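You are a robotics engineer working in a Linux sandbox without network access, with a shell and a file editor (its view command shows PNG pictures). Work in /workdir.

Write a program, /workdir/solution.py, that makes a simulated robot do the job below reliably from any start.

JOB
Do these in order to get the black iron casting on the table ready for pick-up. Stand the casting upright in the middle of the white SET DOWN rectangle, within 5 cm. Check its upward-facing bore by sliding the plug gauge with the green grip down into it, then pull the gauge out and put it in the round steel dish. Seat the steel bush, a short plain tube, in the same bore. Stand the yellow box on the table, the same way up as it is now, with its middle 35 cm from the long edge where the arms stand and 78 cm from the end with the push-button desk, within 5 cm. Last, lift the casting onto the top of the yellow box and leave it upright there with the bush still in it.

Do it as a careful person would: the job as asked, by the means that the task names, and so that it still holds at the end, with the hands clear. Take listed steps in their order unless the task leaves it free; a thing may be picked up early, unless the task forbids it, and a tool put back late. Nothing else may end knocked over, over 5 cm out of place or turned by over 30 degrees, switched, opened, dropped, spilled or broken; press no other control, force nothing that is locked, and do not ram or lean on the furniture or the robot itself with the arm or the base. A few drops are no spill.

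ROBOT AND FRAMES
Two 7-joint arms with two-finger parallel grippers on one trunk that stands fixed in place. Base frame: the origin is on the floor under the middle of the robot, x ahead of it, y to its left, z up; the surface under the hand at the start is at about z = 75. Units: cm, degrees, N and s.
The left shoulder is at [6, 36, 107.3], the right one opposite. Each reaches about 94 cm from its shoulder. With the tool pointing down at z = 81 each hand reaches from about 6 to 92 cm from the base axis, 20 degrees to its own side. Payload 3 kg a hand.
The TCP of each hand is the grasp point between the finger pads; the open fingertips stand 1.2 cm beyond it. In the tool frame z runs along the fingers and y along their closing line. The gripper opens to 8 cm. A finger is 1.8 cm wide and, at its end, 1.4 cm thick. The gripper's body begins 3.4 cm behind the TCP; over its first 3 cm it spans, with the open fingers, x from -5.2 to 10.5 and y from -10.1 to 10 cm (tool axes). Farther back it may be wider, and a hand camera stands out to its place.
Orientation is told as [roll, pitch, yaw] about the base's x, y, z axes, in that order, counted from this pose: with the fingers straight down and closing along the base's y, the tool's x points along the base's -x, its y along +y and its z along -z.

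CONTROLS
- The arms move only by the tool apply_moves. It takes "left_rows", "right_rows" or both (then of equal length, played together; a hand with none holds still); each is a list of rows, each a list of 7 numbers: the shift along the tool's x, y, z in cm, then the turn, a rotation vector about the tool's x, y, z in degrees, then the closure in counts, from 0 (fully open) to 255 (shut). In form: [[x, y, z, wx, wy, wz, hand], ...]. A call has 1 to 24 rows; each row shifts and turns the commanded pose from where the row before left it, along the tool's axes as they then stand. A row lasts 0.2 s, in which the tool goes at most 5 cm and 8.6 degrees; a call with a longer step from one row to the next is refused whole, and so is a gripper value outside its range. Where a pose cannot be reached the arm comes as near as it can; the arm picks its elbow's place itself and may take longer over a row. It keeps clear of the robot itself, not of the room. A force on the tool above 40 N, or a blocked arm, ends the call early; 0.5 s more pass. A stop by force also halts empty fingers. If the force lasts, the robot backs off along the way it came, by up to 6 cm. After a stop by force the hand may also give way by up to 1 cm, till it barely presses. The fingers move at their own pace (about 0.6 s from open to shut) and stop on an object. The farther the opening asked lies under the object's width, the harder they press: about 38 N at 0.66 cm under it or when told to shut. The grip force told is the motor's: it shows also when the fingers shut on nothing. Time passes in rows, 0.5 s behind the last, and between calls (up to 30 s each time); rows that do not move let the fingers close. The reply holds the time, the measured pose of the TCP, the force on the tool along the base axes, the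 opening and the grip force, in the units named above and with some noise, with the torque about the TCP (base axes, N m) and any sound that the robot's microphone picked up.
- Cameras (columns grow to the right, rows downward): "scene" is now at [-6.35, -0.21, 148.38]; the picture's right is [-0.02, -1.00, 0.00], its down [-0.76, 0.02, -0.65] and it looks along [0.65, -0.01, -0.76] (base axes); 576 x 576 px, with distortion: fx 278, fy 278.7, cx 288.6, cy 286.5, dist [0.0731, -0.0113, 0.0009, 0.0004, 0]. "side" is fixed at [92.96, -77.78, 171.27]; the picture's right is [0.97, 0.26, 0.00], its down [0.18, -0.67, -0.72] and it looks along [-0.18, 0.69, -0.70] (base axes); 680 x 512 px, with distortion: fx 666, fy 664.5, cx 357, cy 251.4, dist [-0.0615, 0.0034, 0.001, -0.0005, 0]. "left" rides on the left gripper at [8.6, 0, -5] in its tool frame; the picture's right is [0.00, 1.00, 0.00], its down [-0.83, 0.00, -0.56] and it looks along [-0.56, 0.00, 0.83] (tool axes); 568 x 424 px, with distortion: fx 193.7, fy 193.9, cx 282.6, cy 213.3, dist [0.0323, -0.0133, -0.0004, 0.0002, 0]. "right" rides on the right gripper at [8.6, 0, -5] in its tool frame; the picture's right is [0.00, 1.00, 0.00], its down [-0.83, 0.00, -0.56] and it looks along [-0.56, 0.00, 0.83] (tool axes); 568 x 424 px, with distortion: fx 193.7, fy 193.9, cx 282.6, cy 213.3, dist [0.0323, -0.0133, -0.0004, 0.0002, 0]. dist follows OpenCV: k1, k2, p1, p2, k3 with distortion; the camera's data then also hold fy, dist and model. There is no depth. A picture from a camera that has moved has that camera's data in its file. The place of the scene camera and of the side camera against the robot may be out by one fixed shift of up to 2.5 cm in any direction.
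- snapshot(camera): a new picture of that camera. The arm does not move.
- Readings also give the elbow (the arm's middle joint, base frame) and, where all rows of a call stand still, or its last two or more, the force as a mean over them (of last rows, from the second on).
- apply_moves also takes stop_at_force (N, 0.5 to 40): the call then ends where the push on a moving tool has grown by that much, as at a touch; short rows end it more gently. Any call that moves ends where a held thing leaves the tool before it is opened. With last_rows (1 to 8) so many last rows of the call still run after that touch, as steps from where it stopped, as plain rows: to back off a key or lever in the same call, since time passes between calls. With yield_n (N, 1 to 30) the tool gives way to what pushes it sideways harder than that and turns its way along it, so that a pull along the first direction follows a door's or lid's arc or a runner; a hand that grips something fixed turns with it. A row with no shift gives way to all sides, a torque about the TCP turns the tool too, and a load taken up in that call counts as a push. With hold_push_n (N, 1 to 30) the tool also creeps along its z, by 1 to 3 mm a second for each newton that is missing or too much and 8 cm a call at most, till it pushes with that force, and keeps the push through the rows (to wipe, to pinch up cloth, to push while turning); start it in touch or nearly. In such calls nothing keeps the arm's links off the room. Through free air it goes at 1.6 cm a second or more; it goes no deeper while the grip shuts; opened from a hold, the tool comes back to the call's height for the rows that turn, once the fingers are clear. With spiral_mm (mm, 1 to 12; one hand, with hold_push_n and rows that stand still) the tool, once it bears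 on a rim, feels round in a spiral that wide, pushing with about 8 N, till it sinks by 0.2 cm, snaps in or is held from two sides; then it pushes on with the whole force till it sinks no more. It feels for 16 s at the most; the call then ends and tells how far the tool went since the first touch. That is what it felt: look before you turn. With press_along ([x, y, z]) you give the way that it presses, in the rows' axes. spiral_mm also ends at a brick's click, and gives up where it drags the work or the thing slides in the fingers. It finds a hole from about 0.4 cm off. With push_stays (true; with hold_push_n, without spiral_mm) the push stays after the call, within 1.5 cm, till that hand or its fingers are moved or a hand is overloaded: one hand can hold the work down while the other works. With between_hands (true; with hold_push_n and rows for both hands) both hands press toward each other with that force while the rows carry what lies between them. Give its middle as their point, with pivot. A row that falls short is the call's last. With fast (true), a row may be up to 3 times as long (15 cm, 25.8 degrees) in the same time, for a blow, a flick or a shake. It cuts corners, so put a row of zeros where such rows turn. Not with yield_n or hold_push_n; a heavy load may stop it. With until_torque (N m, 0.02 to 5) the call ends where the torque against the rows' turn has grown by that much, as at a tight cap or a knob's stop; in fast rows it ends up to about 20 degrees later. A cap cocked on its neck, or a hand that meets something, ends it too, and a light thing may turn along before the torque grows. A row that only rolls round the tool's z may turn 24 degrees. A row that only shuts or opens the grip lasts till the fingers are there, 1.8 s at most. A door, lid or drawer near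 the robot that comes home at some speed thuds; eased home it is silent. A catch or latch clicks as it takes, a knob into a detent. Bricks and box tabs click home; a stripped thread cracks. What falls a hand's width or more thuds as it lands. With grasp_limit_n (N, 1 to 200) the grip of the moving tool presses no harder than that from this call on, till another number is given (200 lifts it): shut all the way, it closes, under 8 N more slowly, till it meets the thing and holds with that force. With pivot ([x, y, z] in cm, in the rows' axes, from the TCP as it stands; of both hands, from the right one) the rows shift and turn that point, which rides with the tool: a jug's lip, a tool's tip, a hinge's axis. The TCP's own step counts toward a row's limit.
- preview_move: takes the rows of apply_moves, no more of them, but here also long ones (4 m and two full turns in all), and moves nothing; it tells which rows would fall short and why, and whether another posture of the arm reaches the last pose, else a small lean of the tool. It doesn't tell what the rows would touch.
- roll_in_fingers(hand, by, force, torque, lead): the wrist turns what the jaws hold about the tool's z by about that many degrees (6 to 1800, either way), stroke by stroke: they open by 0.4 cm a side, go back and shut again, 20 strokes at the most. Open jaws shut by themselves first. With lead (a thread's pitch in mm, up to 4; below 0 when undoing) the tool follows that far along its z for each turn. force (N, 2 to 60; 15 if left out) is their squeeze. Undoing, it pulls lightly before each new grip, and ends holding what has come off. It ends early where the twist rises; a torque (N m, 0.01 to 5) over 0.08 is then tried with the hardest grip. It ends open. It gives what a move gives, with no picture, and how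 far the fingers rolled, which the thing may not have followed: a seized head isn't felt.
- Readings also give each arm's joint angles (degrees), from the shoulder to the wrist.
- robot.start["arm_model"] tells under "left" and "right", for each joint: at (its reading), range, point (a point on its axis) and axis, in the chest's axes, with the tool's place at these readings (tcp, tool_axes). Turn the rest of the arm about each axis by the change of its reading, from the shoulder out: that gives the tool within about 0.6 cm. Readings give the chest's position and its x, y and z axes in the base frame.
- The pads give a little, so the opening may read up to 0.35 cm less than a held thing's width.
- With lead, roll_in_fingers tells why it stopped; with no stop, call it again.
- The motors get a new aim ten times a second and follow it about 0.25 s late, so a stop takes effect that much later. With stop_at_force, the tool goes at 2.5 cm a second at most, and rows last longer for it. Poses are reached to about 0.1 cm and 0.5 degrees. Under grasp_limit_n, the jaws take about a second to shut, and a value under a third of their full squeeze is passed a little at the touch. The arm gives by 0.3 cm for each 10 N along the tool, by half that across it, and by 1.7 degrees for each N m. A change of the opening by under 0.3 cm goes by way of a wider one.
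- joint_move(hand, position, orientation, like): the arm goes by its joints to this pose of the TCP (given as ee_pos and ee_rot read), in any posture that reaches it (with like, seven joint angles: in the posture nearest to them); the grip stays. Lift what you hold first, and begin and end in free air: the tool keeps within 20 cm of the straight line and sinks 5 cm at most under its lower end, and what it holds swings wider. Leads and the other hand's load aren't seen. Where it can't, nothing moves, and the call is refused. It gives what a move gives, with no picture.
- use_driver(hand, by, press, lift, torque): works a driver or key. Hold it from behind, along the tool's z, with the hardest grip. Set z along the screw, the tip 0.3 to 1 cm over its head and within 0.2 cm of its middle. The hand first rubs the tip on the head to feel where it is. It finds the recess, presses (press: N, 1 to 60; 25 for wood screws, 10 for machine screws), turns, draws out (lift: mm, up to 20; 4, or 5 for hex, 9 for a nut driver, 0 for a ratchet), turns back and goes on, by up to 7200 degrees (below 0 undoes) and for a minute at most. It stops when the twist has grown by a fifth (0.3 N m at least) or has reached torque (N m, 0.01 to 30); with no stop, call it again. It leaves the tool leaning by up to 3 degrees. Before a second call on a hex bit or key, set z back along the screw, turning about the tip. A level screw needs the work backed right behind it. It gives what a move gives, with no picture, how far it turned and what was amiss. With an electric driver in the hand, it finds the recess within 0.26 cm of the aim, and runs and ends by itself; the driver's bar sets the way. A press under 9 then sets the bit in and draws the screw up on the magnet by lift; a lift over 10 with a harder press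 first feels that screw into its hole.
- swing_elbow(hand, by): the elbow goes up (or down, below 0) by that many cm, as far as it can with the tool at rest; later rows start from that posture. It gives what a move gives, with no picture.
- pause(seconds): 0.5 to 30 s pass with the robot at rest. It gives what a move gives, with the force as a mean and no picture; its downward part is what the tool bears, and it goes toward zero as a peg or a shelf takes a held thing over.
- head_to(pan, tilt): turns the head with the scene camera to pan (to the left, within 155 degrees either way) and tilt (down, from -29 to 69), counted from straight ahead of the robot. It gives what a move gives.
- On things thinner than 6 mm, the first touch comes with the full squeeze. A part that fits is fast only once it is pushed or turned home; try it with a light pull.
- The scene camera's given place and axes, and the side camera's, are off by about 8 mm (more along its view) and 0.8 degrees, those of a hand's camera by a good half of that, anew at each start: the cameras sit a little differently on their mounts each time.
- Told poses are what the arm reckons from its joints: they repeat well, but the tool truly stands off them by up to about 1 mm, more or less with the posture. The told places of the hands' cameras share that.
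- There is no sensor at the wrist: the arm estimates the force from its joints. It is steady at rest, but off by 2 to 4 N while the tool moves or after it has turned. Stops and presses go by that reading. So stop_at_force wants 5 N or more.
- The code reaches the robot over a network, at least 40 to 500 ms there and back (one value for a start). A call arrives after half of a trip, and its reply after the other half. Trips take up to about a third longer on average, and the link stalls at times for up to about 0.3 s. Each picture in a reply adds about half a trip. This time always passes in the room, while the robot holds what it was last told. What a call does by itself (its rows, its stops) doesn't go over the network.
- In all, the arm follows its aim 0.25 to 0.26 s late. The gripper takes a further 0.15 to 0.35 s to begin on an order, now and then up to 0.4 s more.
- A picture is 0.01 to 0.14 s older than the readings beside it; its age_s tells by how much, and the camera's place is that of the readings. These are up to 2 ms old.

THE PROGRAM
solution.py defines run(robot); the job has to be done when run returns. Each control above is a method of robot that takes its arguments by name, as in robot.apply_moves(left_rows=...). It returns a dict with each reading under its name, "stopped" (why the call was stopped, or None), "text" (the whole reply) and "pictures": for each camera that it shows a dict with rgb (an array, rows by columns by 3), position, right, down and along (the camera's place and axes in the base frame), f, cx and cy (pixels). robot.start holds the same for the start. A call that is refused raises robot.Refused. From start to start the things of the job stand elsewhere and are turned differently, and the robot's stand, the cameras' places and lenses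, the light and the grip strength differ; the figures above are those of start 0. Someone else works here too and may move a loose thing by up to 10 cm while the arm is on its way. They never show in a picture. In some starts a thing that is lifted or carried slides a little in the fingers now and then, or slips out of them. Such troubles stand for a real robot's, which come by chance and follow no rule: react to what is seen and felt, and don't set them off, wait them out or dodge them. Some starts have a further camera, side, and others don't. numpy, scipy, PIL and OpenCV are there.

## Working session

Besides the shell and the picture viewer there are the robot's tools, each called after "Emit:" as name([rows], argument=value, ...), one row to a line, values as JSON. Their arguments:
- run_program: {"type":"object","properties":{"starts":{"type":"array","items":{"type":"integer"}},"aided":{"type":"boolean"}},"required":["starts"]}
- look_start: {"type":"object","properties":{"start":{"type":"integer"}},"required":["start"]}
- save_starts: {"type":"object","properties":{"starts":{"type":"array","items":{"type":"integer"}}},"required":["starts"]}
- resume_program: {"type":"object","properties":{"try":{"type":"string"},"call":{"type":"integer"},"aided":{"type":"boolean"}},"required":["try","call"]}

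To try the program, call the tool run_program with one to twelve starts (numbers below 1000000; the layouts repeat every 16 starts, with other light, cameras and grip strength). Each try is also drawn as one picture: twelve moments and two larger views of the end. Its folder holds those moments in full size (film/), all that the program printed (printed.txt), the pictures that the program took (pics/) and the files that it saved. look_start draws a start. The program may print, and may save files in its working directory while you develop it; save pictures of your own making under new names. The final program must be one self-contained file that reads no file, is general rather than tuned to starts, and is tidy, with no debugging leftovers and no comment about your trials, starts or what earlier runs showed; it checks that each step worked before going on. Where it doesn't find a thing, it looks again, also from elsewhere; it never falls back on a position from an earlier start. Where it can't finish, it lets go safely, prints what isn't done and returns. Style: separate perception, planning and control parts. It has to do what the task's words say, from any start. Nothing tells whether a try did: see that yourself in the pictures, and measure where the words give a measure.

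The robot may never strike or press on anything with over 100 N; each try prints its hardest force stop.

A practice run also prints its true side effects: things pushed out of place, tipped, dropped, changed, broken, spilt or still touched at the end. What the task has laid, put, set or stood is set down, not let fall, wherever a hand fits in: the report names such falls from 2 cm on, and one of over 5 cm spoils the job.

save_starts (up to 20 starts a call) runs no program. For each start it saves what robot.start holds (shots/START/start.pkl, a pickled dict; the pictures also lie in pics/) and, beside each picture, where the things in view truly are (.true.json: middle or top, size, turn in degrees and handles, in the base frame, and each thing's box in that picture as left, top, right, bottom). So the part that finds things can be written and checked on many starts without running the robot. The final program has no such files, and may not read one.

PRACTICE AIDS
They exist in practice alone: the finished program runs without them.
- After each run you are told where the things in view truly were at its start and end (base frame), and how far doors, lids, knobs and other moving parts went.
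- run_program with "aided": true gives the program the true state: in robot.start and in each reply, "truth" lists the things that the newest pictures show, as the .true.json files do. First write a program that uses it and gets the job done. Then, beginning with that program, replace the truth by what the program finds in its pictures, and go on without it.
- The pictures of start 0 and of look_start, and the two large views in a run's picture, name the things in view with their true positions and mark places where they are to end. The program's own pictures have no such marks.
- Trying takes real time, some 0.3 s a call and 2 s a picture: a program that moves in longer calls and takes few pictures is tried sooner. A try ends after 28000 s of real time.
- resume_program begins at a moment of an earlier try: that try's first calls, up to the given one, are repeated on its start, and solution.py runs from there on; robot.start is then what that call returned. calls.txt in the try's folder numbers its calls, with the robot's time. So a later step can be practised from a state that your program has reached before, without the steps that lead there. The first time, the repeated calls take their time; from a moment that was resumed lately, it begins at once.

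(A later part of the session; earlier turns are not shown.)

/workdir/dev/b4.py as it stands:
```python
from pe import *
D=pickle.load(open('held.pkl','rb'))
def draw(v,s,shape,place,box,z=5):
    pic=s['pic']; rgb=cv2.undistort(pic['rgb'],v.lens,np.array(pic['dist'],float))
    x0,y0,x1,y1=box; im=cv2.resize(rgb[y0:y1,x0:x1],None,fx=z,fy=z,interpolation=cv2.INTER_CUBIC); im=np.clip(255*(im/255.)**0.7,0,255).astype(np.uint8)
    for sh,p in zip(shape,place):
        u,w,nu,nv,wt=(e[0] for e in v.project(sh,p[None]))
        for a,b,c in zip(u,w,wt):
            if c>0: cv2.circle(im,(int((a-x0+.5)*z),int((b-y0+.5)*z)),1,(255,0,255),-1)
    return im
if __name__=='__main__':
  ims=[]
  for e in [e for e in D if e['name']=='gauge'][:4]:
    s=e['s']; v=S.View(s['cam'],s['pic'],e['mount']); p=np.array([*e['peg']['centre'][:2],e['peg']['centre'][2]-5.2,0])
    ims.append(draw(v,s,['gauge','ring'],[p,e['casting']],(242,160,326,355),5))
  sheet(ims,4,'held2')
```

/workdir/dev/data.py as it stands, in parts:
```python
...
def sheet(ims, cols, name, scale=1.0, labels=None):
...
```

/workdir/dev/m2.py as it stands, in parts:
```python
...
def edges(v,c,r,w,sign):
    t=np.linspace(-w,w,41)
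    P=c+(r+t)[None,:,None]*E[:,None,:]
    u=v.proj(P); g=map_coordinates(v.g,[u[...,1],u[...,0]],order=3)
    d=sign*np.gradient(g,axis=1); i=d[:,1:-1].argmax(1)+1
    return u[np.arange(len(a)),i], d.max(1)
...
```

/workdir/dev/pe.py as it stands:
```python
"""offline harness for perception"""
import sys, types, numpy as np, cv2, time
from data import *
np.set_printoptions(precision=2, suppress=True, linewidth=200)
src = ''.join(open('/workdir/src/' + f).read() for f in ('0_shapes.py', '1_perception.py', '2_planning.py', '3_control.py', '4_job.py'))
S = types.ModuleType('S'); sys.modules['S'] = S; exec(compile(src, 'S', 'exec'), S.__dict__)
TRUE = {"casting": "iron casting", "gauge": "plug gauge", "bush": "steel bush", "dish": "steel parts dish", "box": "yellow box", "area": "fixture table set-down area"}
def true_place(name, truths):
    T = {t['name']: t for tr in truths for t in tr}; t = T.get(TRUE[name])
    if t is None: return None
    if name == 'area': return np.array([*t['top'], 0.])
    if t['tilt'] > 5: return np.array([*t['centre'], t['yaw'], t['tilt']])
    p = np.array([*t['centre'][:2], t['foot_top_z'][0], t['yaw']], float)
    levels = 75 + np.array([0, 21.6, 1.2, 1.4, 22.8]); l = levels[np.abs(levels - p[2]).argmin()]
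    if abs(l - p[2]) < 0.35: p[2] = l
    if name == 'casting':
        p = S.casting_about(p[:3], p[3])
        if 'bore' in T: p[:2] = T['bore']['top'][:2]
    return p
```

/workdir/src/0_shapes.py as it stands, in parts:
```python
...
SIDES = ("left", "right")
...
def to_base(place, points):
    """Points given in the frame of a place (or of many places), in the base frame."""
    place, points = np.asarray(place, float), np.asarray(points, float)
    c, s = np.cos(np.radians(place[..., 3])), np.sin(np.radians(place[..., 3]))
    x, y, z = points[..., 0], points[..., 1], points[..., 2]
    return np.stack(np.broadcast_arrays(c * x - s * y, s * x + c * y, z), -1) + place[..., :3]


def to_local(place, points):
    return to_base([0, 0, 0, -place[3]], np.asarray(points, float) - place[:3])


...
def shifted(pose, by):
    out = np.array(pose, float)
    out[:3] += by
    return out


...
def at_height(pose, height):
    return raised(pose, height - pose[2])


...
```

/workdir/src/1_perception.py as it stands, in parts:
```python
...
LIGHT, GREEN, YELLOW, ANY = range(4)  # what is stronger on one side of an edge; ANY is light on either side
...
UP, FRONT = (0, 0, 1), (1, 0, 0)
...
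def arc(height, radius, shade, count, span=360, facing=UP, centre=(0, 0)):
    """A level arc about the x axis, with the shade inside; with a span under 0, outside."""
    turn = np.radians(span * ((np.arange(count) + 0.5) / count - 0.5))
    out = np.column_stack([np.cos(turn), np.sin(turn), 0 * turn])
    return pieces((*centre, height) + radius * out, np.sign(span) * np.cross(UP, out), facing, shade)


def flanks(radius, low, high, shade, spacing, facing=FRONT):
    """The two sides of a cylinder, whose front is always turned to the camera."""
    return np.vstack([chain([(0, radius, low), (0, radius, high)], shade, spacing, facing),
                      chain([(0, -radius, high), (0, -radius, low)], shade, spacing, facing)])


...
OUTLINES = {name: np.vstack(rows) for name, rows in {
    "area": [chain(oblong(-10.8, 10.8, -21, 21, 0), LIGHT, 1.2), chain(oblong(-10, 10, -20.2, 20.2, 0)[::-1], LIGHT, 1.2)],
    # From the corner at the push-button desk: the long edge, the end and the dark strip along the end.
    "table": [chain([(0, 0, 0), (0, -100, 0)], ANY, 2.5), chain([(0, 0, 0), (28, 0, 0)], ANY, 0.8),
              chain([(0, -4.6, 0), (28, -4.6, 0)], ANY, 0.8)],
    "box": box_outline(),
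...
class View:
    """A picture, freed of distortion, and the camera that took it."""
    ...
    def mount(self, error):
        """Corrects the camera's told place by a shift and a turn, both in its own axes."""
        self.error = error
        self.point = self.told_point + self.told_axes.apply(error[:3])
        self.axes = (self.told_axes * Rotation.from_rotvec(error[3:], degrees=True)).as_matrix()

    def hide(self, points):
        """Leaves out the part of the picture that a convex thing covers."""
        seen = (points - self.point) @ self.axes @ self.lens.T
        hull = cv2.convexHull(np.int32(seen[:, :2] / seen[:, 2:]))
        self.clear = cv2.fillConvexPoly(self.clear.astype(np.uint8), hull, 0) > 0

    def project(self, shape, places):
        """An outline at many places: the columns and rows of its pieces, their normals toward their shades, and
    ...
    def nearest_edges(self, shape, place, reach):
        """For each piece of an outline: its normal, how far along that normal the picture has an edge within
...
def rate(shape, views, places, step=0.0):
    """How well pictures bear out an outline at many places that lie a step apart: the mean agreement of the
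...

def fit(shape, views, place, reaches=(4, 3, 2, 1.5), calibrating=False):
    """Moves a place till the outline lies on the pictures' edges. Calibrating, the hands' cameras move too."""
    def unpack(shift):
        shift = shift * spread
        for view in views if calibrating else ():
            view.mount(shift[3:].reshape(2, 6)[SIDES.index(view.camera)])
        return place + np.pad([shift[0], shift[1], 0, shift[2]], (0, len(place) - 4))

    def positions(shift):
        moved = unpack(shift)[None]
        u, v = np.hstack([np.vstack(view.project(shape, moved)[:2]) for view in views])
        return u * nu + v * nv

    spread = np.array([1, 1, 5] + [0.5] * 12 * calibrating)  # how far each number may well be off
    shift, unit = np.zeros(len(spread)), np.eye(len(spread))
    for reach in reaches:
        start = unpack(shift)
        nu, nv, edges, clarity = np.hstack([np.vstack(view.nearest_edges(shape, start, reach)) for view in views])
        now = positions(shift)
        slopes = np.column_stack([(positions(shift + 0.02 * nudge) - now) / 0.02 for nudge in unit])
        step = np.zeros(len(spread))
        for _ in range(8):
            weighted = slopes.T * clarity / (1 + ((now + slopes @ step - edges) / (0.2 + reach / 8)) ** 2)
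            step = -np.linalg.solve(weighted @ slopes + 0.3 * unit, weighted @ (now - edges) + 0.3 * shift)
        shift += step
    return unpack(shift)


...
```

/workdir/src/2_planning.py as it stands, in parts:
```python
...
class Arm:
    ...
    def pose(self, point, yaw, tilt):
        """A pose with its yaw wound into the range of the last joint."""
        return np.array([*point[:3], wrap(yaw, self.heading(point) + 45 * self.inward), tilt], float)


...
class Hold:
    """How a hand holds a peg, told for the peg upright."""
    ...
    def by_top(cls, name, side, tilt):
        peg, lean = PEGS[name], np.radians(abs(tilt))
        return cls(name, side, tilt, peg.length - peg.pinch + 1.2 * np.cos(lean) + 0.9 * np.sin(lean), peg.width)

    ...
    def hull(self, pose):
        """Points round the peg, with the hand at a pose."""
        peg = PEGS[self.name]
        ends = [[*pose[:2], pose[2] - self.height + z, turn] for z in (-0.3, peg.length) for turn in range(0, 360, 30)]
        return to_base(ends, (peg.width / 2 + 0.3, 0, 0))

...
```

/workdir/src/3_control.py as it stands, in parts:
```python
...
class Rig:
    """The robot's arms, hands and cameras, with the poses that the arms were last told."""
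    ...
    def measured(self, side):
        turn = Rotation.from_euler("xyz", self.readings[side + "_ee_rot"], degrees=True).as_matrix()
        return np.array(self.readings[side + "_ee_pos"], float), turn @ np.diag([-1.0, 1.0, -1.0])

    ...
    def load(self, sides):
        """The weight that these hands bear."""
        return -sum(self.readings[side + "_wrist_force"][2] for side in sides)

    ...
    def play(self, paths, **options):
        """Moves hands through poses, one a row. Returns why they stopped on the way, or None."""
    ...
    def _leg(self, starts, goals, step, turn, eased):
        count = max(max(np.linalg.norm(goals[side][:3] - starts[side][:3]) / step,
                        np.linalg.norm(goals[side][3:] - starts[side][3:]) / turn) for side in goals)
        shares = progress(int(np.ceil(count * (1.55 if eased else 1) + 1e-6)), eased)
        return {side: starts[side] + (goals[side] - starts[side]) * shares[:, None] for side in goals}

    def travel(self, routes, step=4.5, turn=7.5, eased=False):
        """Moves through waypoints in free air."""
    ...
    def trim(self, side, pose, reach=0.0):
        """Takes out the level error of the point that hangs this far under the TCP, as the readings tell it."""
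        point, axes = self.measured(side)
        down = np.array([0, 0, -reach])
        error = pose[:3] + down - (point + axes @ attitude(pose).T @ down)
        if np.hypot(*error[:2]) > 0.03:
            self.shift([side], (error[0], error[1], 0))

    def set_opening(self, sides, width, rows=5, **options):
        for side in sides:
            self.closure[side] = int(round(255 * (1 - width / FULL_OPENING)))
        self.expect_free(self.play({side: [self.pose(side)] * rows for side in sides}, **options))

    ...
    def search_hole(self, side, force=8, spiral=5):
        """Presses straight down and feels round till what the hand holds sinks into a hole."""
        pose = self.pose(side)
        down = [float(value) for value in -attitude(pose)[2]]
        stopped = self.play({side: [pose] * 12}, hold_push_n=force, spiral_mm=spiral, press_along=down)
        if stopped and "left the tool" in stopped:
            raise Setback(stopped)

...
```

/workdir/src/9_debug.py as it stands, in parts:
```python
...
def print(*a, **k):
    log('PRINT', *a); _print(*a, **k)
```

View /workdir/v/held2.png

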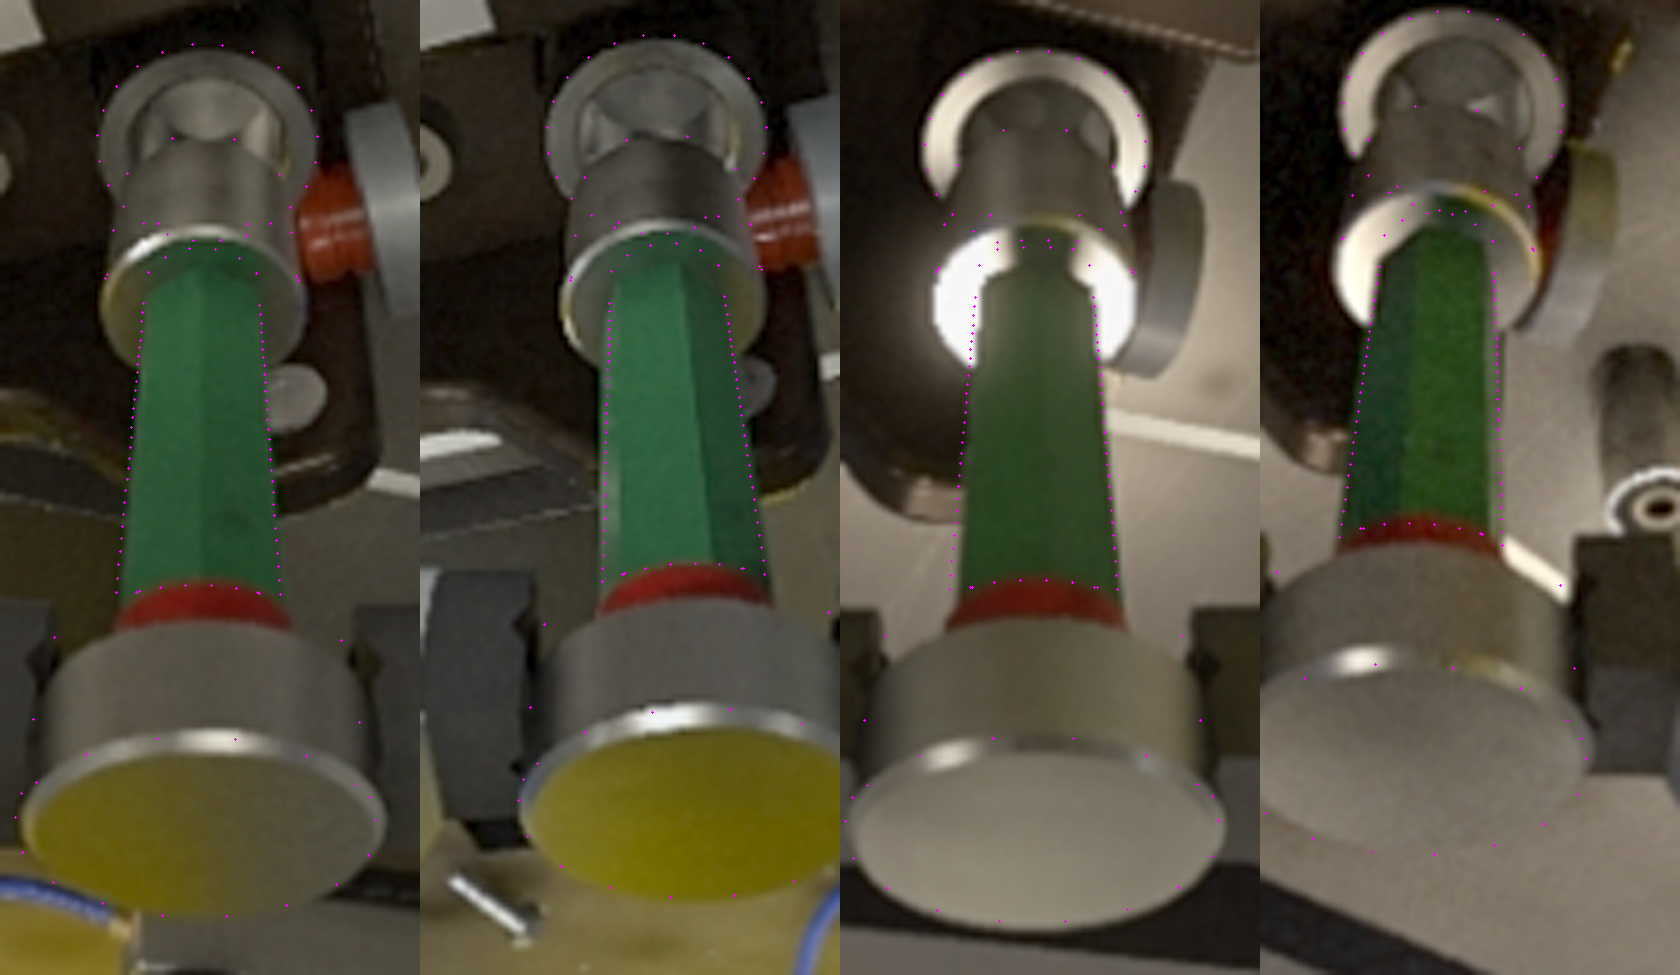

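```bash
cd /workdir; python - <<'EOF'
p='src/1_perception.py'; s=open(p).read()
s=s.replace('''def fit(shape, views, place, reaches=(4, 3, 2, 1.5), calibrating=False):
    """Moves a place till the outline lies on the pictures' edges. Calibrating, the hands' cameras move too."""
    def unpack(shift):
        shift = shift * spread
        for view in views if calibrating else ():
            view.mount(shift[3:].reshape(2, 6)[SIDES.index(view.camera)])
        return place + np.pad([shift[0], shift[1], 0, shift[2]], (0, len(place) - 4))
''','''def fit(shape, views, place, reaches=(4, 3, 2, 1.5), doubts=(1, 1, 0, 5), calibrating=False):
    """Moves a place, by about as much as it is in doubt, till the outline lies on the pictures' edges.

    Calibrating, the hands' cameras move too.
    """
    def unpack(shift):
        shift = shift * spread
        for view in views if calibrating else ():
            view.mount(shift[4:].reshape(2, 6)[SIDES.index(view.camera)])
        return place + np.pad(shift[:4], (0, len(place) - 4))
''')
s=s.replace('''    spread = np.array([1, 1, 5] + [0.5] * 12 * calibrating)  # how far each number may well be off
''','''    spread = np.array([*doubts] + [0.5] * 12 * calibrating)
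''')
open(p,'w').write(s)
EOF
cd dev; cat > b5.py <<'EOF'
from pe import *
from b4 import draw
from S import arc,flanks,ANY,GREEN,FRONT,LIGHT
D=pickle.load(open('held.pkl','rb'))
G=dict(head=arc(10.35,1.56,ANY,28), neck=arc(9.0,1.55,ANY,8,120,FRONT), collar=arc(7.85,0.92,GREEN,10,-130,FRONT), grip=flanks(0.85,3,7.5,GREEN,0.6),
       top=arc(2.55,1.53,ANY,24,260), side=flanks(1.53,0.2,2.4,ANY,0.4), foot=arc(0.05,1.5,ANY,12,140,FRONT))
S.OUTLINES['held gauge']=np.vstack(list(G.values()))
for k,g in G.items(): S.OUTLINES['part '+k+' gauge']=g
fr=S.frames
S.frames=lambda shape,places,eye: fr(shape.split()[-1] if not shape.startswith('lying') else shape,places,eye)
res={k:[] for k in G}; ims=[]
for e in D:
    if e['name']!='gauge': continue
    s=e['s']; v=S.View(s['cam'],s['pic'],e['mount']); v.clear[250:400,200:370]=True
    h=S.Hold.by_top('gauge',s['cam'],s['pose'][4]); p0=np.array([*s['pose'][:2],s['pose'][2]-h.height,0])
    t=np.array([*e['peg']['centre'][:2],e['peg']['centre'][2]-5.2,0])
    p=S.fit('held gauge',[v],p0,(8,5,3,2,1.5),(.5,.5,.5,0))
    for k in G:
        nu,nv,edge,cl=v.nearest_edges('part '+k+' gauge',p,2); u,w=(x[0] for x in v.project('part '+k+' gauge',p[None])[:2])
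        res[k].append([((edge-u*nu-w*nv)*cl).sum()/cl.sum(),cl.mean()])
    sc=S.rate('held gauge',[v],p[None])[0]
    v2=S.View(s['cam'],s['pic'],e['mount']); v2.hide(h.hull(s['pose'])); c=S.fit('casting',[v2],e['casting'].copy()); r=S.fit('ring',[v2],c,(2,1.5))
    L=lambda x:S.to_local([0,0,0,s['pose'][3]],x[:3])
    print(e['run'],'peg-tcp',L(p-p0),'pegerr',L(p-t),'castingerr',L(c-e['casting'])[:2],'ringerr',L(r-e['casting'])[:2],'REL',L(p-t-c+e['casting'])[:2],L(p-t-r+e['casting'])[:2],'OLD',L(p0-t-c+e['casting'])[:2],sc)
    ims.append(draw(v,s,['held gauge','ring'],[p,c],(242,150,326,365),4))
for k,r in res.items(): r=np.array(r); print(k,r.mean(0),r.std(0))
sheet(ims[:5],5,'held2')
EOF
python b5.py
```

```text
026_start0 peg-tcp [-0.13 -0.01  0.13] pegerr [0.08 0.05 0.13] castingerr [ 0.12 -0.  ] ringerr [0.12 0.01] REL [-0.04  0.05] [-0.04  0.04] OLD [0.09 0.05] [0.48]
027_start1 peg-tcp [ 0.1   0.11 -0.01] pegerr [ 0.08  0.01 -0.01] castingerr [ 0.09 -0.03] ringerr [ 0.09 -0.  ] REL [-0.01  0.04] [-0.01  0.01] OLD [-0.12 -0.07] [0.49]
027_start2 peg-tcp [-0.09 -0.01  0.01] pegerr [0.24 0.02 0.01] castingerr [-0.04  0.04] ringerr [-0.05  0.04] REL [ 0.28 -0.02] [ 0.29 -0.02] OLD [ 0.37 -0.02] [0.48]
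027_start3 peg-tcp [ 0.08 -0.   -0.11] pegerr [ 0.04  0.03 -0.11] castingerr [-0.05  0.01] ringerr [-0.06 -0.02] REL [0.08 0.02] [0.09 0.05] OLD [0.   0.02] [0.5]
027_start4 peg-tcp [-0.28  0.07  0.2 ] pegerr [0.   0.09 0.2 ] castingerr [0.13 0.11] ringerr [0.13 0.11] REL [-0.13 -0.02] [-0.13 -0.02] OLD [ 0.16 -0.09] [0.51]
027_start4 peg-tcp [ 0.04  0.07 -0.01] pegerr [ 0.1   0.11 -0.01] castingerr [0.15 0.11] ringerr [0.15 0.11] REL [-0.05  0.  ] [-0.05 -0.  ] OLD [-0.09 -0.07] [0.54]
027_start5 peg-tcp [ 0.18 -0.    0.1 ] pegerr [ 0.07 -0.04  0.1 ] castingerr [0.04 0.  ] ringerr [ 0.04 -0.  ] REL [ 0.02 -0.05] [ 0.03 -0.04] OLD [-0.16 -0.04] [0.41]
027_start6 peg-tcp [-0.02 -0.01  0.  ] pegerr [ 0.13  0.04 -0.1 ] castingerr [0.09 0.04] ringerr [0.1  0.03] REL [0.04 0.01] [0.04 0.01] OLD [0.07 0.02] [0.47]
027_start7 peg-tcp [-0.09  0.12  0.05] pegerr [ 0.21  0.08 -0.05] castingerr [0.09 0.07] ringerr [0.09 0.06] REL [0.12 0.02] [0.12 0.02] OLD [ 0.21 -0.11] [0.51]
027_start7 peg-tcp [ 0.26  0.09 -0.14] pegerr [ 0.44  0.09 -0.14] castingerr [0.04 0.11] ringerr [0.05 0.11] REL [ 0.39 -0.02] [ 0.39 -0.03] OLD [ 0.13 -0.11] [0.57]
027_start7 peg-tcp [-0.04  0.11 -0.03] pegerr [ 0.23  0.1  -0.03] castingerr [0.05 0.08] ringerr [0.05 0.09] REL [0.18 0.02] [0.18 0.02] OLD [ 0.22 -0.09] [0.47]
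027_start8 peg-tcp [ 0.04 -0.01  0.05] pegerr [0.12 0.07 0.05] castingerr [0.12 0.  ] ringerr [0.13 0.02] REL [-0.    0.06] [-0.01  0.04] OLD [-0.05  0.07] [0.42]
head [-0.06  0.63] [0.37 0.12]
neck [ nan 0.24] [ nan 0.14]
collar [nan  0.] [nan  0.]
grip [-0.6   0.65] [0.28 0.2 ]
top [-0.07  0.84] [0.26 0.11]
side [-0.22  0.85] [0.41 0.1 ]
foot [-0.32  0.51] [0.35 0.1 ]/workdir/dev/b5.py:20: RuntimeWarning: invalid value encountered in scalar divide
  res[k].append([((edge-u*nu-w*nv)*cl).sum()/cl.sum(),cl.mean()])
```

```bash
cd /workdir/dev; sed -i 's/neck=arc(9.0,1.55,ANY,8,120,FRONT), collar=arc(7.85,0.92,GREEN,10,-130,FRONT), grip=flanks(0.85,3,7.5,GREEN,0.6)/neck=arc(9.4,1.55,ANY,8,120,FRONT), collar=arc(8.55,0.92,GREEN,10,-110,FRONT), grip=flanks(0.89,3,7.5,GREEN,0.6)/; s/ims\[:5\]/[ims[i] for i in (0,2,4,8,9)]/' b5.py; python b5.py
```

```text
026_start0 peg-tcp [-0.13 -0.02  0.13] pegerr [0.08 0.03 0.13] castingerr [ 0.12 -0.  ] ringerr [0.12 0.01] REL [-0.03  0.03] [-0.03  0.02] OLD [0.09 0.05] [0.42]
027_start1 peg-tcp [-0.23  0.08  0.17] pegerr [-0.25 -0.03  0.17] castingerr [ 0.09 -0.03] ringerr [ 0.09 -0.  ] REL [-0.34  0.01] [-0.34 -0.02] OLD [-0.12 -0.07] [0.46]
027_start2 peg-tcp [-0.07 -0.01  0.01] pegerr [0.25 0.01 0.01] castingerr [-0.04  0.04] ringerr [-0.05  0.04] REL [ 0.3  -0.03] [ 0.31 -0.03] OLD [ 0.37 -0.02] [0.43]
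027_start3 peg-tcp [-0.07  0.01 -0.07] pegerr [-0.12  0.05 -0.07] castingerr [-0.05  0.01] ringerr [-0.06 -0.02] REL [-0.07  0.03] [-0.06  0.07] OLD [0.   0.02] [0.51]
027_start4 peg-tcp [-0.32  0.08  0.03] pegerr [-0.04  0.1   0.03] castingerr [0.13 0.11] ringerr [0.13 0.11] REL [-0.17 -0.01] [-0.17 -0.01] OLD [ 0.16 -0.09] [0.6]
027_start4 peg-tcp [ 0.04  0.05 -0.1 ] pegerr [ 0.11  0.09 -0.1 ] castingerr [0.15 0.11] ringerr [0.15 0.11] REL [-0.05 -0.01] [-0.04 -0.02] OLD [-0.09 -0.07] [0.59]
027_start5 peg-tcp [ 0.49 -0.01 -0.29] pegerr [ 0.38 -0.05 -0.29] castingerr [0.04 0.  ] ringerr [ 0.04 -0.  ] REL [ 0.33 -0.05] [ 0.34 -0.04] OLD [-0.16 -0.04] [0.47]
027_start6 peg-tcp [-0.04  0.    0.  ] pegerr [ 0.12  0.06 -0.1 ] castingerr [0.09 0.04] ringerr [0.1  0.03] REL [0.03 0.02] [0.02 0.03] OLD [0.07 0.02] [0.58]
027_start7 peg-tcp [-0.35  0.09  0.13] pegerr [-0.04  0.05  0.03] castingerr [0.09 0.07] ringerr [0.09 0.06] REL [-0.13 -0.01] [-0.13 -0.01] OLD [ 0.21 -0.11] [0.64]
027_start7 peg-tcp [-0.13  0.09 -0.09] pegerr [ 0.05  0.08 -0.09] castingerr [0.04 0.11] ringerr [0.05 0.11] REL [ 0.01 -0.03] [-0.   -0.03] OLD [ 0.13 -0.11] [0.59]
027_start7 peg-tcp [-0.46  0.06  0.11] pegerr [-0.19  0.05  0.11] castingerr [0.05 0.08] ringerr [0.05 0.09] REL [-0.24 -0.03] [-0.24 -0.03] OLD [ 0.22 -0.09] [0.54]
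027_start8 peg-tcp [-0.25  0.01  0.14] pegerr [-0.17  0.09  0.14] castingerr [0.12 0.  ] ringerr [0.13 0.02] REL [-0.3   0.09] [-0.3   0.07] OLD [-0.05  0.07] [0.54]
head [0.11 0.62] [0.25 0.21]
neck [-0.26  0.6 ] [0.68 0.28]
collar [ nan 0.75] [ nan 0.37]
grip [-0.04  0.75] [0.41 0.18]
top [-0.06  0.61] [0.3  0.19]
side [-0.16  0.81] [0.28 0.13]
foot [0.1  0.44] [0.49 0.14]/workdir/dev/b5.py:20: RuntimeWarning: invalid value encountered in scalar divide
  res[k].append([((edge-u*nu-w*nv)*cl).sum()/cl.sum(),cl.mean()])
```

View /workdir/v/held2.png

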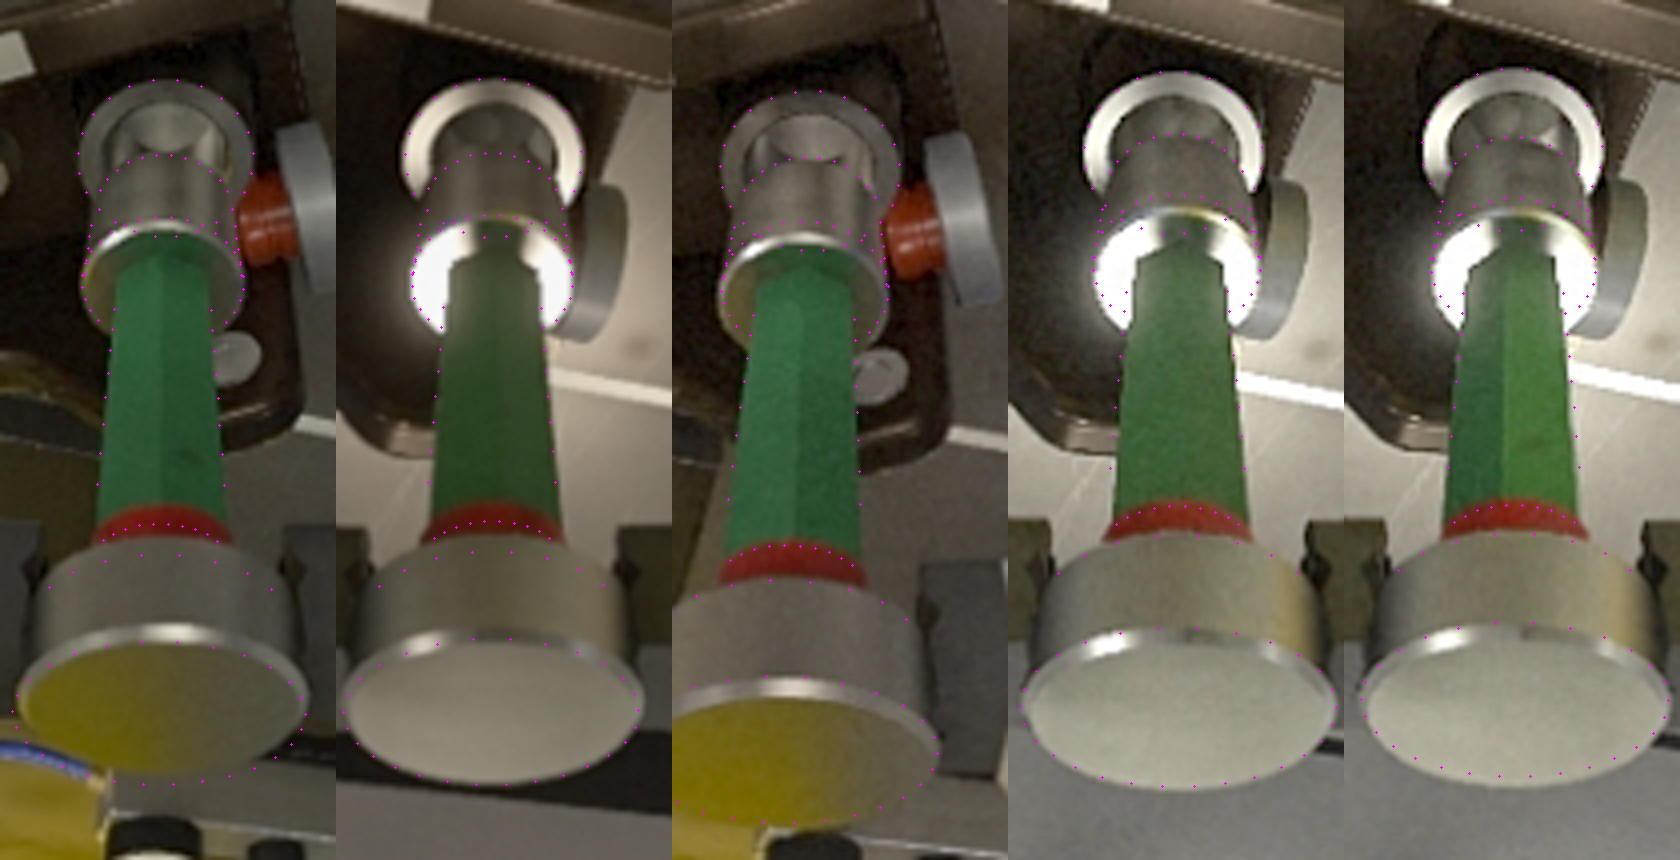

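```bash
cd /workdir; cat > dev/x2_tail.py <<'EOF'

np.set_printoptions(precision=2, suppress=True, linewidth=200)
def run(robot):
    rig = Rig(robot); side = 'left'; rig.closure[side] = 255
    rig.yaw[side] = -165
    out = open('out.txt', 'w')
    def T():
        t = {t['name']: t for t in robot.snapshot(camera=side)['truth']}
        return np.array(t['bore']['top'][:2]), np.array(t['plug gauge']['centre']), t['plug gauge']['tilt']
    def foot():
        p, a = rig.measured(side); return p + a @ (0, 0, 9.4)
    def show(tag):
        r = rig.readings
        return ' %s t%.0f %s F%s%s' % (tag, r['clock'], foot() - (*base[:2], 80), np.round(r[side + '_wrist_force']).astype(int), '!' if r['stopped'] else '')
    def slow(z, force, step):
        return rig.play(rig._leg({side: rig.pose(side)}, {side: at_height(rig.pose(side), z)}, step, 2, False), stop_at_force=force)
    base = rig.pose(side); base[3:] = -165, 0; base[2] = 89.9; base[:2] = 56.22, 8.5
    for off in [(0, 0), (0.1, 0), (0.2, 0), (0.3, 0), (-0.1, 0), (-0.2, 0), (-0.3, 0), (0, 0.1), (0, 0.2), (0, 0.3), (0, -0.1), (0, -0.2), (0, -0.3), (0, 0)]:
        e = shifted(base, (*off, 0))
        rig.travel({side: [e]}); rig.trim(side, e, 9.4)
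        line = str(off) + str(T()) + show('entry')
        slow(88.4, 8, 0.1); line += show('probe')
        if foot()[2] < 79.45:
            for k in range(4):
                slow(85.0, 10, 0.2); line += show('push')
                if foot()[2] < 76.4: break
        rig.travel({side: [at_height(rig.pose(side), 89.9)]}, step=0.6); line += show('out')
        print(line.replace('array', ''), file=out, flush=True)
EOF
cat src/0_shapes.py src/1_perception.py src/2_planning.py src/3_control.py dev/x2_tail.py > solution.py
```

```text
(no output)
```

Emit:
resume_program(try="027_start7", call=97, aided=true)

```text
start 7: the program ran to its end; ended at 235 s after 72 calls; force stops 0; side effects: plug gauge is still touched; picture: runs/029_start7/film.png
truly, at the start (base frame, cm): iron casting middle [44.9, -9.5, 79.9], turned 142.0 degrees; fixture table set-down area top [56.0, 12.0, 75.0], turned -180.0 degrees; plug gauge middle [43.0, 16.0, 80.2], turned -154.0 degrees; bore top [47.9, -11.3, 76.2], turned 142.0 degrees; steel parts dish middle [37.7, 41.4, 77.1], turned -42.0 degrees; steel bush middle [61.2, -10.3, 77.6], turned -88.0 degrees; yellow box middle [68.0, -27.8, 85.8], turned 0.0 degrees; fixture table top [78.0, -2.0, 75.0], turned -180.0 degrees
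truly, at the end (base frame, cm): iron casting middle [56.0, 12.1, 79.9], turned 91.0 degrees; fixture table set-down area top [56.0, 12.0, 75.0], turned -180.0 degrees; plug gauge middle [56.3, 8.5, 85.6], turned 100.0 degrees; bore top [56.5, 8.6, 76.2], turned 91.0 degrees; steel parts dish middle [37.7, 41.4, 77.1], turned -42.0 degrees; steel bush middle [61.2, -10.3, 77.6], turned -88.0 degrees; yellow box middle [68.0, -27.8, 85.8], turned 0.0 degrees; fixture table top [78.0, -2.0, 75.0], turned -180.0 degrees; bush tray middle [77.5, 11.7, 76.1], turned -180.0 degrees; washer middle [70.0, -13.3, 75.1], turned -180.0 degrees; sponge middle [81.5, -0.3, 76.6]; spanner middle [78.5, -7.6, 75.4], turned -177.0 degrees; marker pen middle [80.5, -12.8, 75.9], turned 176.0 degrees; blue reset button middle [58.5, 43.7, 81.8], slid to -0.0 (shut 0.0, open 0.4); outer green start button middle [52.5, 43.7, 81.8], slid to -0.0 (shut 0.0, open 0.4); red emergency stop middle [65.5, 43.7, 83.6], slid to 0.0 (shut 0.0, open 0.8)
truly, parts that move: blue reset button slides from 0 (shut) to 4 (open) mm: -0 at the start, -0 to -0 on the way, -0 at the end; outer green start button slides from 0 (shut) to 4 (open) mm: -0 at the start, -0 to -0 on the way, -0 at the end; red emergency stop slides from 0 (shut) to 8 (open) mm: 0 at the start, 0 to 0 on the way, 0 at the end
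```

```bash
cd /workdir; cat runs/029_start7/out.txt | tr -s ' '
```

```text
(0, 0)(([56.5, 8.6]), ([56.5, 8.6, 85.7]), 0) entry t153 [-0. 0.02 0.52] F[-4 0 -4] probe t156 [-0.06 0.02 -0.92] F[ 0 -1 0] push t161 [-0.01 0.01 -3.81] F[ 1 1 -4]! out t163 [-0.05 0.08 0.47] F[ 1 2 -5]
(0.1, 0)(([56.5, 8.6]), ([56.7, 8.5, 85.7]), 0) entry t164 [ 0.17 -0.07 0.52] F[ 0 2 -5] probe t168 [ 0.07 0.03 -0.19] F[ 1 1 -2]! out t169 [ 0.07 -0.06 0.47] F[ 0 -1 -4]
(0.2, 0)(([56.5, 8.6]), ([56.6, 8.6, 85.7]), 1) entry t170 [ 0.17 -0.04 0.49] F[ 0 -1 -4] probe t173 [ 0.14 -0.02 -0.13] F[ 1 1 -1]! out t174 [ 0.19 -0.07 0.49] F[ 0 1 -2]
(0.3, 0)(([56.5, 8.6]), ([56.7, 8.6, 85.6]), 1) entry t176 [0.32 0.04 0.43] F[ 1 0 -2] probe t180 [ 0.28 0.04 -0.62] F[-1 0 -3]! push t181 [ 0.34 0.06 -0.64] F[ 0 1 -3]! push t182 [ 0.35 0.06 -0.64] F[ 1 0 -3]! push t184 [ 0.36 0.06 -0.65] F[ 0 0 -3]! push t185 [ 0.37 0.06 -0.65] F[ 0 0 -2]! out t186 [0.37 0.02 0.44] F[ 0 -1 -2]
(-0.1, 0)(([56.5, 8.6]), ([56.2, 8.5, 85.7]), 2) entry t188 [-0.14 -0.03 0.48] F[ 1 -2 -2] probe t191 [-0.09 -0. -0.02] F[ 0 0 -3]! out t191 [-0.08 -0. 0.48] F[ 0 0 -4]
(-0.2, 0)(([56.5, 8.6]), ([56.1, 8.5, 85.7]), 2) entry t192 [-0.23 -0.01 0.5 ] F[ 0 0 -3] probe t195 [-0.22 -0.02 -0.02] F[ 1 2 -2]! out t196 [-0.22 0.03 0.51] F[ 0 2 -3]
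(-0.3, 0)(([56.5, 8.6]), ([56. , 8.5, 85.7]), 2) entry t196 [-0.29 -0.01 0.55] F[ 1 2 -3] probe t199 [-0.3 0.05 0. ] F[-2 0 -2]! out t200 [-0.29 -0. 0.53] F[-2 0 -1]
(0, 0.1)(([56.5, 8.6]), ([56.4, 8.7, 85.7]), 2) entry t201 [0.02 0.15 0.49] F[-2 0 -1] probe t204 [ 0.07 0.15 -0.01] F[ 0 0 -3]! out t205 [0.05 0.16 0.45] F[ 0 0 -3]
(0, 0.2)(([56.5, 8.6]), ([56.3, 8.8, 85.7]), 2) entry t207 [-0.05 0.25 0.49] F[ 1 0 -3] probe t209 [-0.01 0.26 0.01] F[-1 -1 -3]! out t210 [-0.03 0.26 0.51] F[-1 -1 -4]
(0, 0.3)(([56.5, 8.6]), ([56.3, 8.9, 85.7]), 2) entry t212 [-0.01 0.33 0.51] F[-1 -1 -4] probe t214 [0.02 0.34 0.03] F[ 1 1 -2]! out t215 [0.02 0.33 0.46] F[ 1 0 -4]
(0, -0.1)(([56.5, 8.6]), ([56.3, 8.4, 85.6]), 2) entry t217 [ 0. -0.1 0.45] F[ 1 1 -4] probe t220 [ 0.05 -0.08 -0.01] F[ 1 -1 -3]! out t220 [ 0.06 -0.07 0.45] F[ 0 -1 -4]
(0, -0.2)(([56.5, 8.6]), ([56.4, 8.4, 85.7]), 3) entry t222 [ 0.03 -0.22 0.52] F[ 0 -1 -4] probe t225 [ 0.04 -0.27 0.03] F[-1 0 -2]! out t225 [ 0.03 -0.25 0.44] F[-1 0 -2]
(0, -0.3)(([56.5, 8.6]), ([56.4, 8.3, 85.7]), 3) entry t227 [ 0.03 -0.26 0.48] F[0 0 0] probe t230 [ 0.01 -0.28 0.02] F[-1 0 -3]! out t230 [ 0. -0.24 0.49] F[-1 0 -3]
(0, 0)(([56.5, 8.6]), ([56.3, 8.5, 85.7]), 3) entry t231 [-0.02 -0.02 0.52] F[-1 0 -2] probe t234 [0. 0.01 0. ] F[ 0 1 -2]! out t235 [-0.02 0.02 0.44] F[ 1 1 -4]
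```

```bash
cd /workdir; cat > dev/x3_tail.py <<'EOF'

np.set_printoptions(precision=2, suppress=True, linewidth=200)
def run(robot):
    rig = Rig(robot); side = 'left'; rig.closure[side] = 255
    rig.yaw[side] = -165
    out = open('out.txt', 'w')
    def T():
        t = {t['name']: t for t in robot.snapshot(camera=side)['truth']}
        return np.array(t['bore']['top'][:2]), np.array(t['plug gauge']['centre']), t['plug gauge']['tilt']
    def tcp(): return rig.measured(side)[0]
    def show(tag):
        return ' %s t%.0f %s' % (tag, rig.readings['clock'], S(tcp() - (*base[:2], 89.4)))
    def S(v): return to_local([0, 0, 0, -165], v)
    def B(x, y): return to_base([0, 0, 0, -165], (x, y, 0))
    def slow(z, force, step):
        return rig.play(rig._leg({side: rig.pose(side)}, {side: at_height(rig.pose(side), z)}, step, 2, False), stop_at_force=force)
    base = rig.pose(side); base[3:] = -165, 0; base[2] = 89.9; base[:2] = 56.22, 8.5
    trials = [((0, 0), 'c')] + [(o, m) for o in [(0.2, 0), (-0.2, 0.05), (0.35, -0.1), (-0.35, 0.1), (0, 0.2)] for m in MODES]
    for off, mode in trials:
        e = shifted(base, B(*off))
        rig.travel({side: [e]}); rig.trim(side, e, 9.4)
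        line = str(off) + mode + show('entry')
        slow(88.4, 8, 0.1); line += show('probe')
        if tcp()[2] > 88.9:
            rig.search_hole(side); line += show('spiral')
        if mode == 'b':
            for k in range(3):
                if tcp()[2] < 85.9: break
                p = rig.pose(side)
                rig.play({side: [shifted(p, B(0.3 * np.sin(i / 24 * 2 * np.pi), 0)) for i in range(1, 25)]}, hold_push_n=9); line += show('rock')
        if mode == 's':
            for k in range(3):
                if tcp()[2] < 85.9: break
                rig.search_hole(side); line += show('again')
        if mode == 'c':
            sway = 0.12
            for k in range(10):
                z = tcp()[2]
                if z < 85.9: break
                if k: rig.shift([side], B(sway, 0))
                slow(85.0, 10, 0.2); line += ' (%.2f %.2f)' % tuple(S(tcp() - (*base[:2], 89.4))[[0, 2]])
                if k and z - tcp()[2] < 0.1: sway = -np.sign(sway) * min(abs(sway) + 0.12, 0.4)
                elif k: sway = np.sign(sway) * 0.1
            line += show('end')
        line += ' OK' if tcp()[2] < 85.9 else ' FAIL'
        line += str(T())
        rig.set_opening([side], 3.9); b, g, tilt = T()
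        if g[2] < 81.7:
            base[:2] = b; rig.travel({side: [at_height(base, 85.6)]}); rig.trim(side, at_height(base, 85.6))
        else: line += ' NOT DROPPED'
        rig.set_opening([side], 0)
        rig.travel({side: [at_height(rig.pose(side), 89.9)]}, step=0.6)
        print(line.replace('array', ''), file=out, flush=True)
MODES = 'bcs'
EOF
cat src/0_shapes.py src/1_perception.py src/2_planning.py src/3_control.py dev/x3_tail.py > solution.py
```

```text
(no output)
```

Emit:
resume_program(try="027_start7", call=97, aided=true)

```text
start 7: the program ran to its end; ended at 590 s after 220 calls; force stops 0; side effects: plug gauge is still touched; picture: runs/030_start7/film.png
truly, at the start (base frame, cm): iron casting middle [44.9, -9.5, 79.9], turned 142.0 degrees; fixture table set-down area top [56.0, 12.0, 75.0], turned -180.0 degrees; plug gauge middle [43.0, 16.0, 80.2], turned -154.0 degrees; bore top [47.9, -11.3, 76.2], turned 142.0 degrees; steel parts dish middle [37.7, 41.4, 77.1], turned -42.0 degrees; steel bush middle [61.2, -10.3, 77.6], turned -88.0 degrees; yellow box middle [68.0, -27.8, 85.8], turned 0.0 degrees; fixture table top [78.0, -2.0, 75.0], turned -180.0 degrees
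truly, at the end (base frame, cm): iron casting middle [55.9, 12.1, 79.9], turned 90.0 degrees; fixture table set-down area top [56.0, 12.0, 75.0], turned -180.0 degrees; plug gauge middle [56.3, 8.6, 85.7], turned 94.0 degrees; bore top [56.3, 8.6, 76.2], turned 90.0 degrees; steel parts dish middle [37.7, 41.4, 77.1], turned -42.0 degrees; steel bush middle [61.2, -10.3, 77.6], turned -88.0 degrees; yellow box middle [68.0, -27.8, 85.8], turned 0.0 degrees; fixture table top [78.0, -2.0, 75.0], turned -180.0 degrees; bush tray middle [77.5, 11.7, 76.1], turned -180.0 degrees; washer middle [70.0, -13.3, 75.1], turned -180.0 degrees; sponge middle [81.5, -0.3, 76.6]; spanner middle [78.5, -7.6, 75.4], turned -177.0 degrees; marker pen middle [80.5, -12.8, 75.9], turned 176.0 degrees; blue reset button middle [58.5, 43.7, 81.8], slid to -0.0 (shut 0.0, open 0.4); outer green start button middle [52.5, 43.7, 81.8], slid to -0.0 (shut 0.0, open 0.4); red emergency stop middle [65.5, 43.7, 83.6], slid to 0.0 (shut 0.0, open 0.8)
truly, parts that move: blue reset button slides from 0 (shut) to 4 (open) mm: -0 at the start, -0 to -0 on the way, -0 at the end; outer green start button slides from 0 (shut) to 4 (open) mm: -0 at the start, -0 to -0 on the way, -0 at the end; red emergency stop slides from 0 (shut) to 8 (open) mm: 0 at the start, 0 to 0 on the way, 0 at the end
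```

```bash
cd /workdir; cat runs/030_start7/out.txt | tr -s ' '
```

```text
(0, 0)c entry t153 [-0.02 -0. 0.52] probe t156 [ 0.01 -0.05 -0.94] (-0.00 -3.81) end t161 [-0. -0.04 -3.81] OK(([56.5, 8.6]), ([56.5, 8.6, 81.4]), 0)
(0.2, 0)b entry t169 [ 0.22 -0.01 0.54] probe t173 [ 0.19 -0.02 -0.82] rock t178 [ 0.07 -0.02 -2.39] rock t184 [ 0.04 -0.02 -3.82] OK(([56.5, 8.6]), ([56.4, 8.6, 81.4]), 0)
(0.2, 0)c entry t194 [0.11 0. 0.17] probe t197 [ 0.11 -0.03 -1.23] (0.03 -2.60) (0.10 -2.63) (0.03 -4.18) end t205 [ 0.03 0. -4.18] OK(([56.4, 8.6]), ([56.4, 8.6, 81.4]), 0)
(0.2, 0)s entry t215 [ 0.21 -0.04 0.54] probe t218 [ 0.18 -0.01 -0.76] again t226 [-0.01 0.07 -3.8 ] OK(([56.4, 8.6]), ([56.4, 8.6, 81.4]), 0)
(-0.2, 0.05)b entry t234 [-0.19 0.03 0.51] probe t237 [-0.23 0.05 0. ] spiral t242 [-0.13 -0.12 -0.92] rock t247 [-0.14 -0.1 -1.26] rock t253 [-0.02 -0.05 -2.03] rock t258 [ 0.02 -0.06 -2.63] FAIL(([56.3, 8.6]), ([56.4, 8.6, 82.6]), 0)
(-0.2, 0.05)c entry t268 [-0.2 0.04 0.33] probe t271 [-0.18 0.05 -0.2 ] spiral t277 [ 0.01 -0.07 -1.96] (0.02 -4.01) end t280 [ 0.02 -0.04 -4.01] OK(([56.3, 8.6]), ([56.3, 8.6, 81.4]), 0)
(-0.2, 0.05)s entry t289 [-0.2 0.03 0.57] probe t291 [-0.21 0.03 0.03] spiral t300 [ 0.1 -0.14 -1. ] again t305 [ 0.04 0.05 -3.8 ] OK(([56.3, 8.6]), ([56.3, 8.6, 81.4]), 0)
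(0.35, -0.1)b entry t314 [ 0.37 -0.03 0.52] probe t317 [ 0.36 -0.04 -0.02] spiral t329 [-0.18 0.12 -0.85] rock t335 [-0.31 0.17 -0.95] rock t340 [-0.28 0.13 -1.08] rock t346 [-0.25 0.13 -1.14] FAIL(([56.3, 8.6]), ([56.4, 8.6, 84.2]), 2) NOT DROPPED
(0.35, -0.1)c entry t353 [ 0.34 -0.09 0.12] probe t355 [ 0.3 -0.08 -0.11] spiral t372 [-0.31 0.11 -0.48] (-0.34 -0.91) (-0.15 -1.32) (-0.12 -1.61) (-0.01 -2.46) (0.02 -2.46) (-0.05 -2.63) (-0.08 -2.63) (-0.05 -2.66) (-0.08 -2.66) (-0.02 -2.66) end t394 [-0.02 0.04 -2.66] FAIL(([56.3, 8.6]), ([56.3, 8.6, 82.7]), 0)
(0.35, -0.1)s entry t404 [ 0.41 -0.06 0.55] probe t406 [ 0.39 -0.07 -0.04] spiral t414 [ 0.27 0.25 -0.75] again t424 [ 0.05 0.02 -3.89] OK(([56.3, 8.6]), ([56.3, 8.6, 81.4]), 0)
(-0.35, 0.1)b entry t433 [-0.38 0.08 0.47] probe t435 [-0.41 0.08 0. ] spiral t452 [ 0.03 0. -3.87] OK(([56.3, 8.6]), ([56.3, 8.6, 81.4]), 0)
(-0.35, 0.1)c entry t459 [-0.36 0.11 0.51] probe t462 [-0.39 0.1 -0.02] spiral t471 [-0.44 -0.35 -0.57] (-0.43 -0.62) (-0.35 -0.64) (-0.51 -0.64) (-0.30 -0.65) (-0.54 -0.66) (-0.31 -0.67) (-0.47 -0.66) (-0.28 -0.69) (-0.51 -0.69) (-0.31 -0.70) end t492 [-0.31 -0.27 -0.7 ] FAIL(([56.3, 8.6]), ([56.4, 8.8, 84.6]), 2) NOT DROPPED
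(-0.35, 0.1)s entry t499 [-0.36 0.05 0.54] probe t502 [-0.29 0.07 -0.02] spiral t516 [ 0.03 -0.04 -3.89] OK(([56.3, 8.6]), ([56.3, 8.6, 81.4]), 0)
(0, 0.2)b entry t525 [-0.01 0.22 0.54] probe t528 [-0.03 0.15 -0.09] spiral t534 [-0.04 -0.04 -3.78] OK(([56.3, 8.6]), ([56.3, 8.6, 81.4]), 0)
(0, 0.2)c entry t543 [0.06 0.17 0.54] probe t546 [-0.03 0.1 -0.16] spiral t552 [-0.04 0.02 -3.78] end t552 [-0.04 0.02 -3.78] OK(([56.3, 8.6]), ([56.3, 8.6, 81.4]), 0)
(0, 0.2)s entry t561 [-0.01 0.16 0.55] probe t563 [-0.02 0.23 0.04] spiral t573 [-0.5 0.02 -0.59] again t578 [-0.08 0.08 -1.52] again t583 [-0.02 0.01 -3.81] OK(([56.3, 8.6]), ([56.3, 8.6, 81.4]), 0)
```

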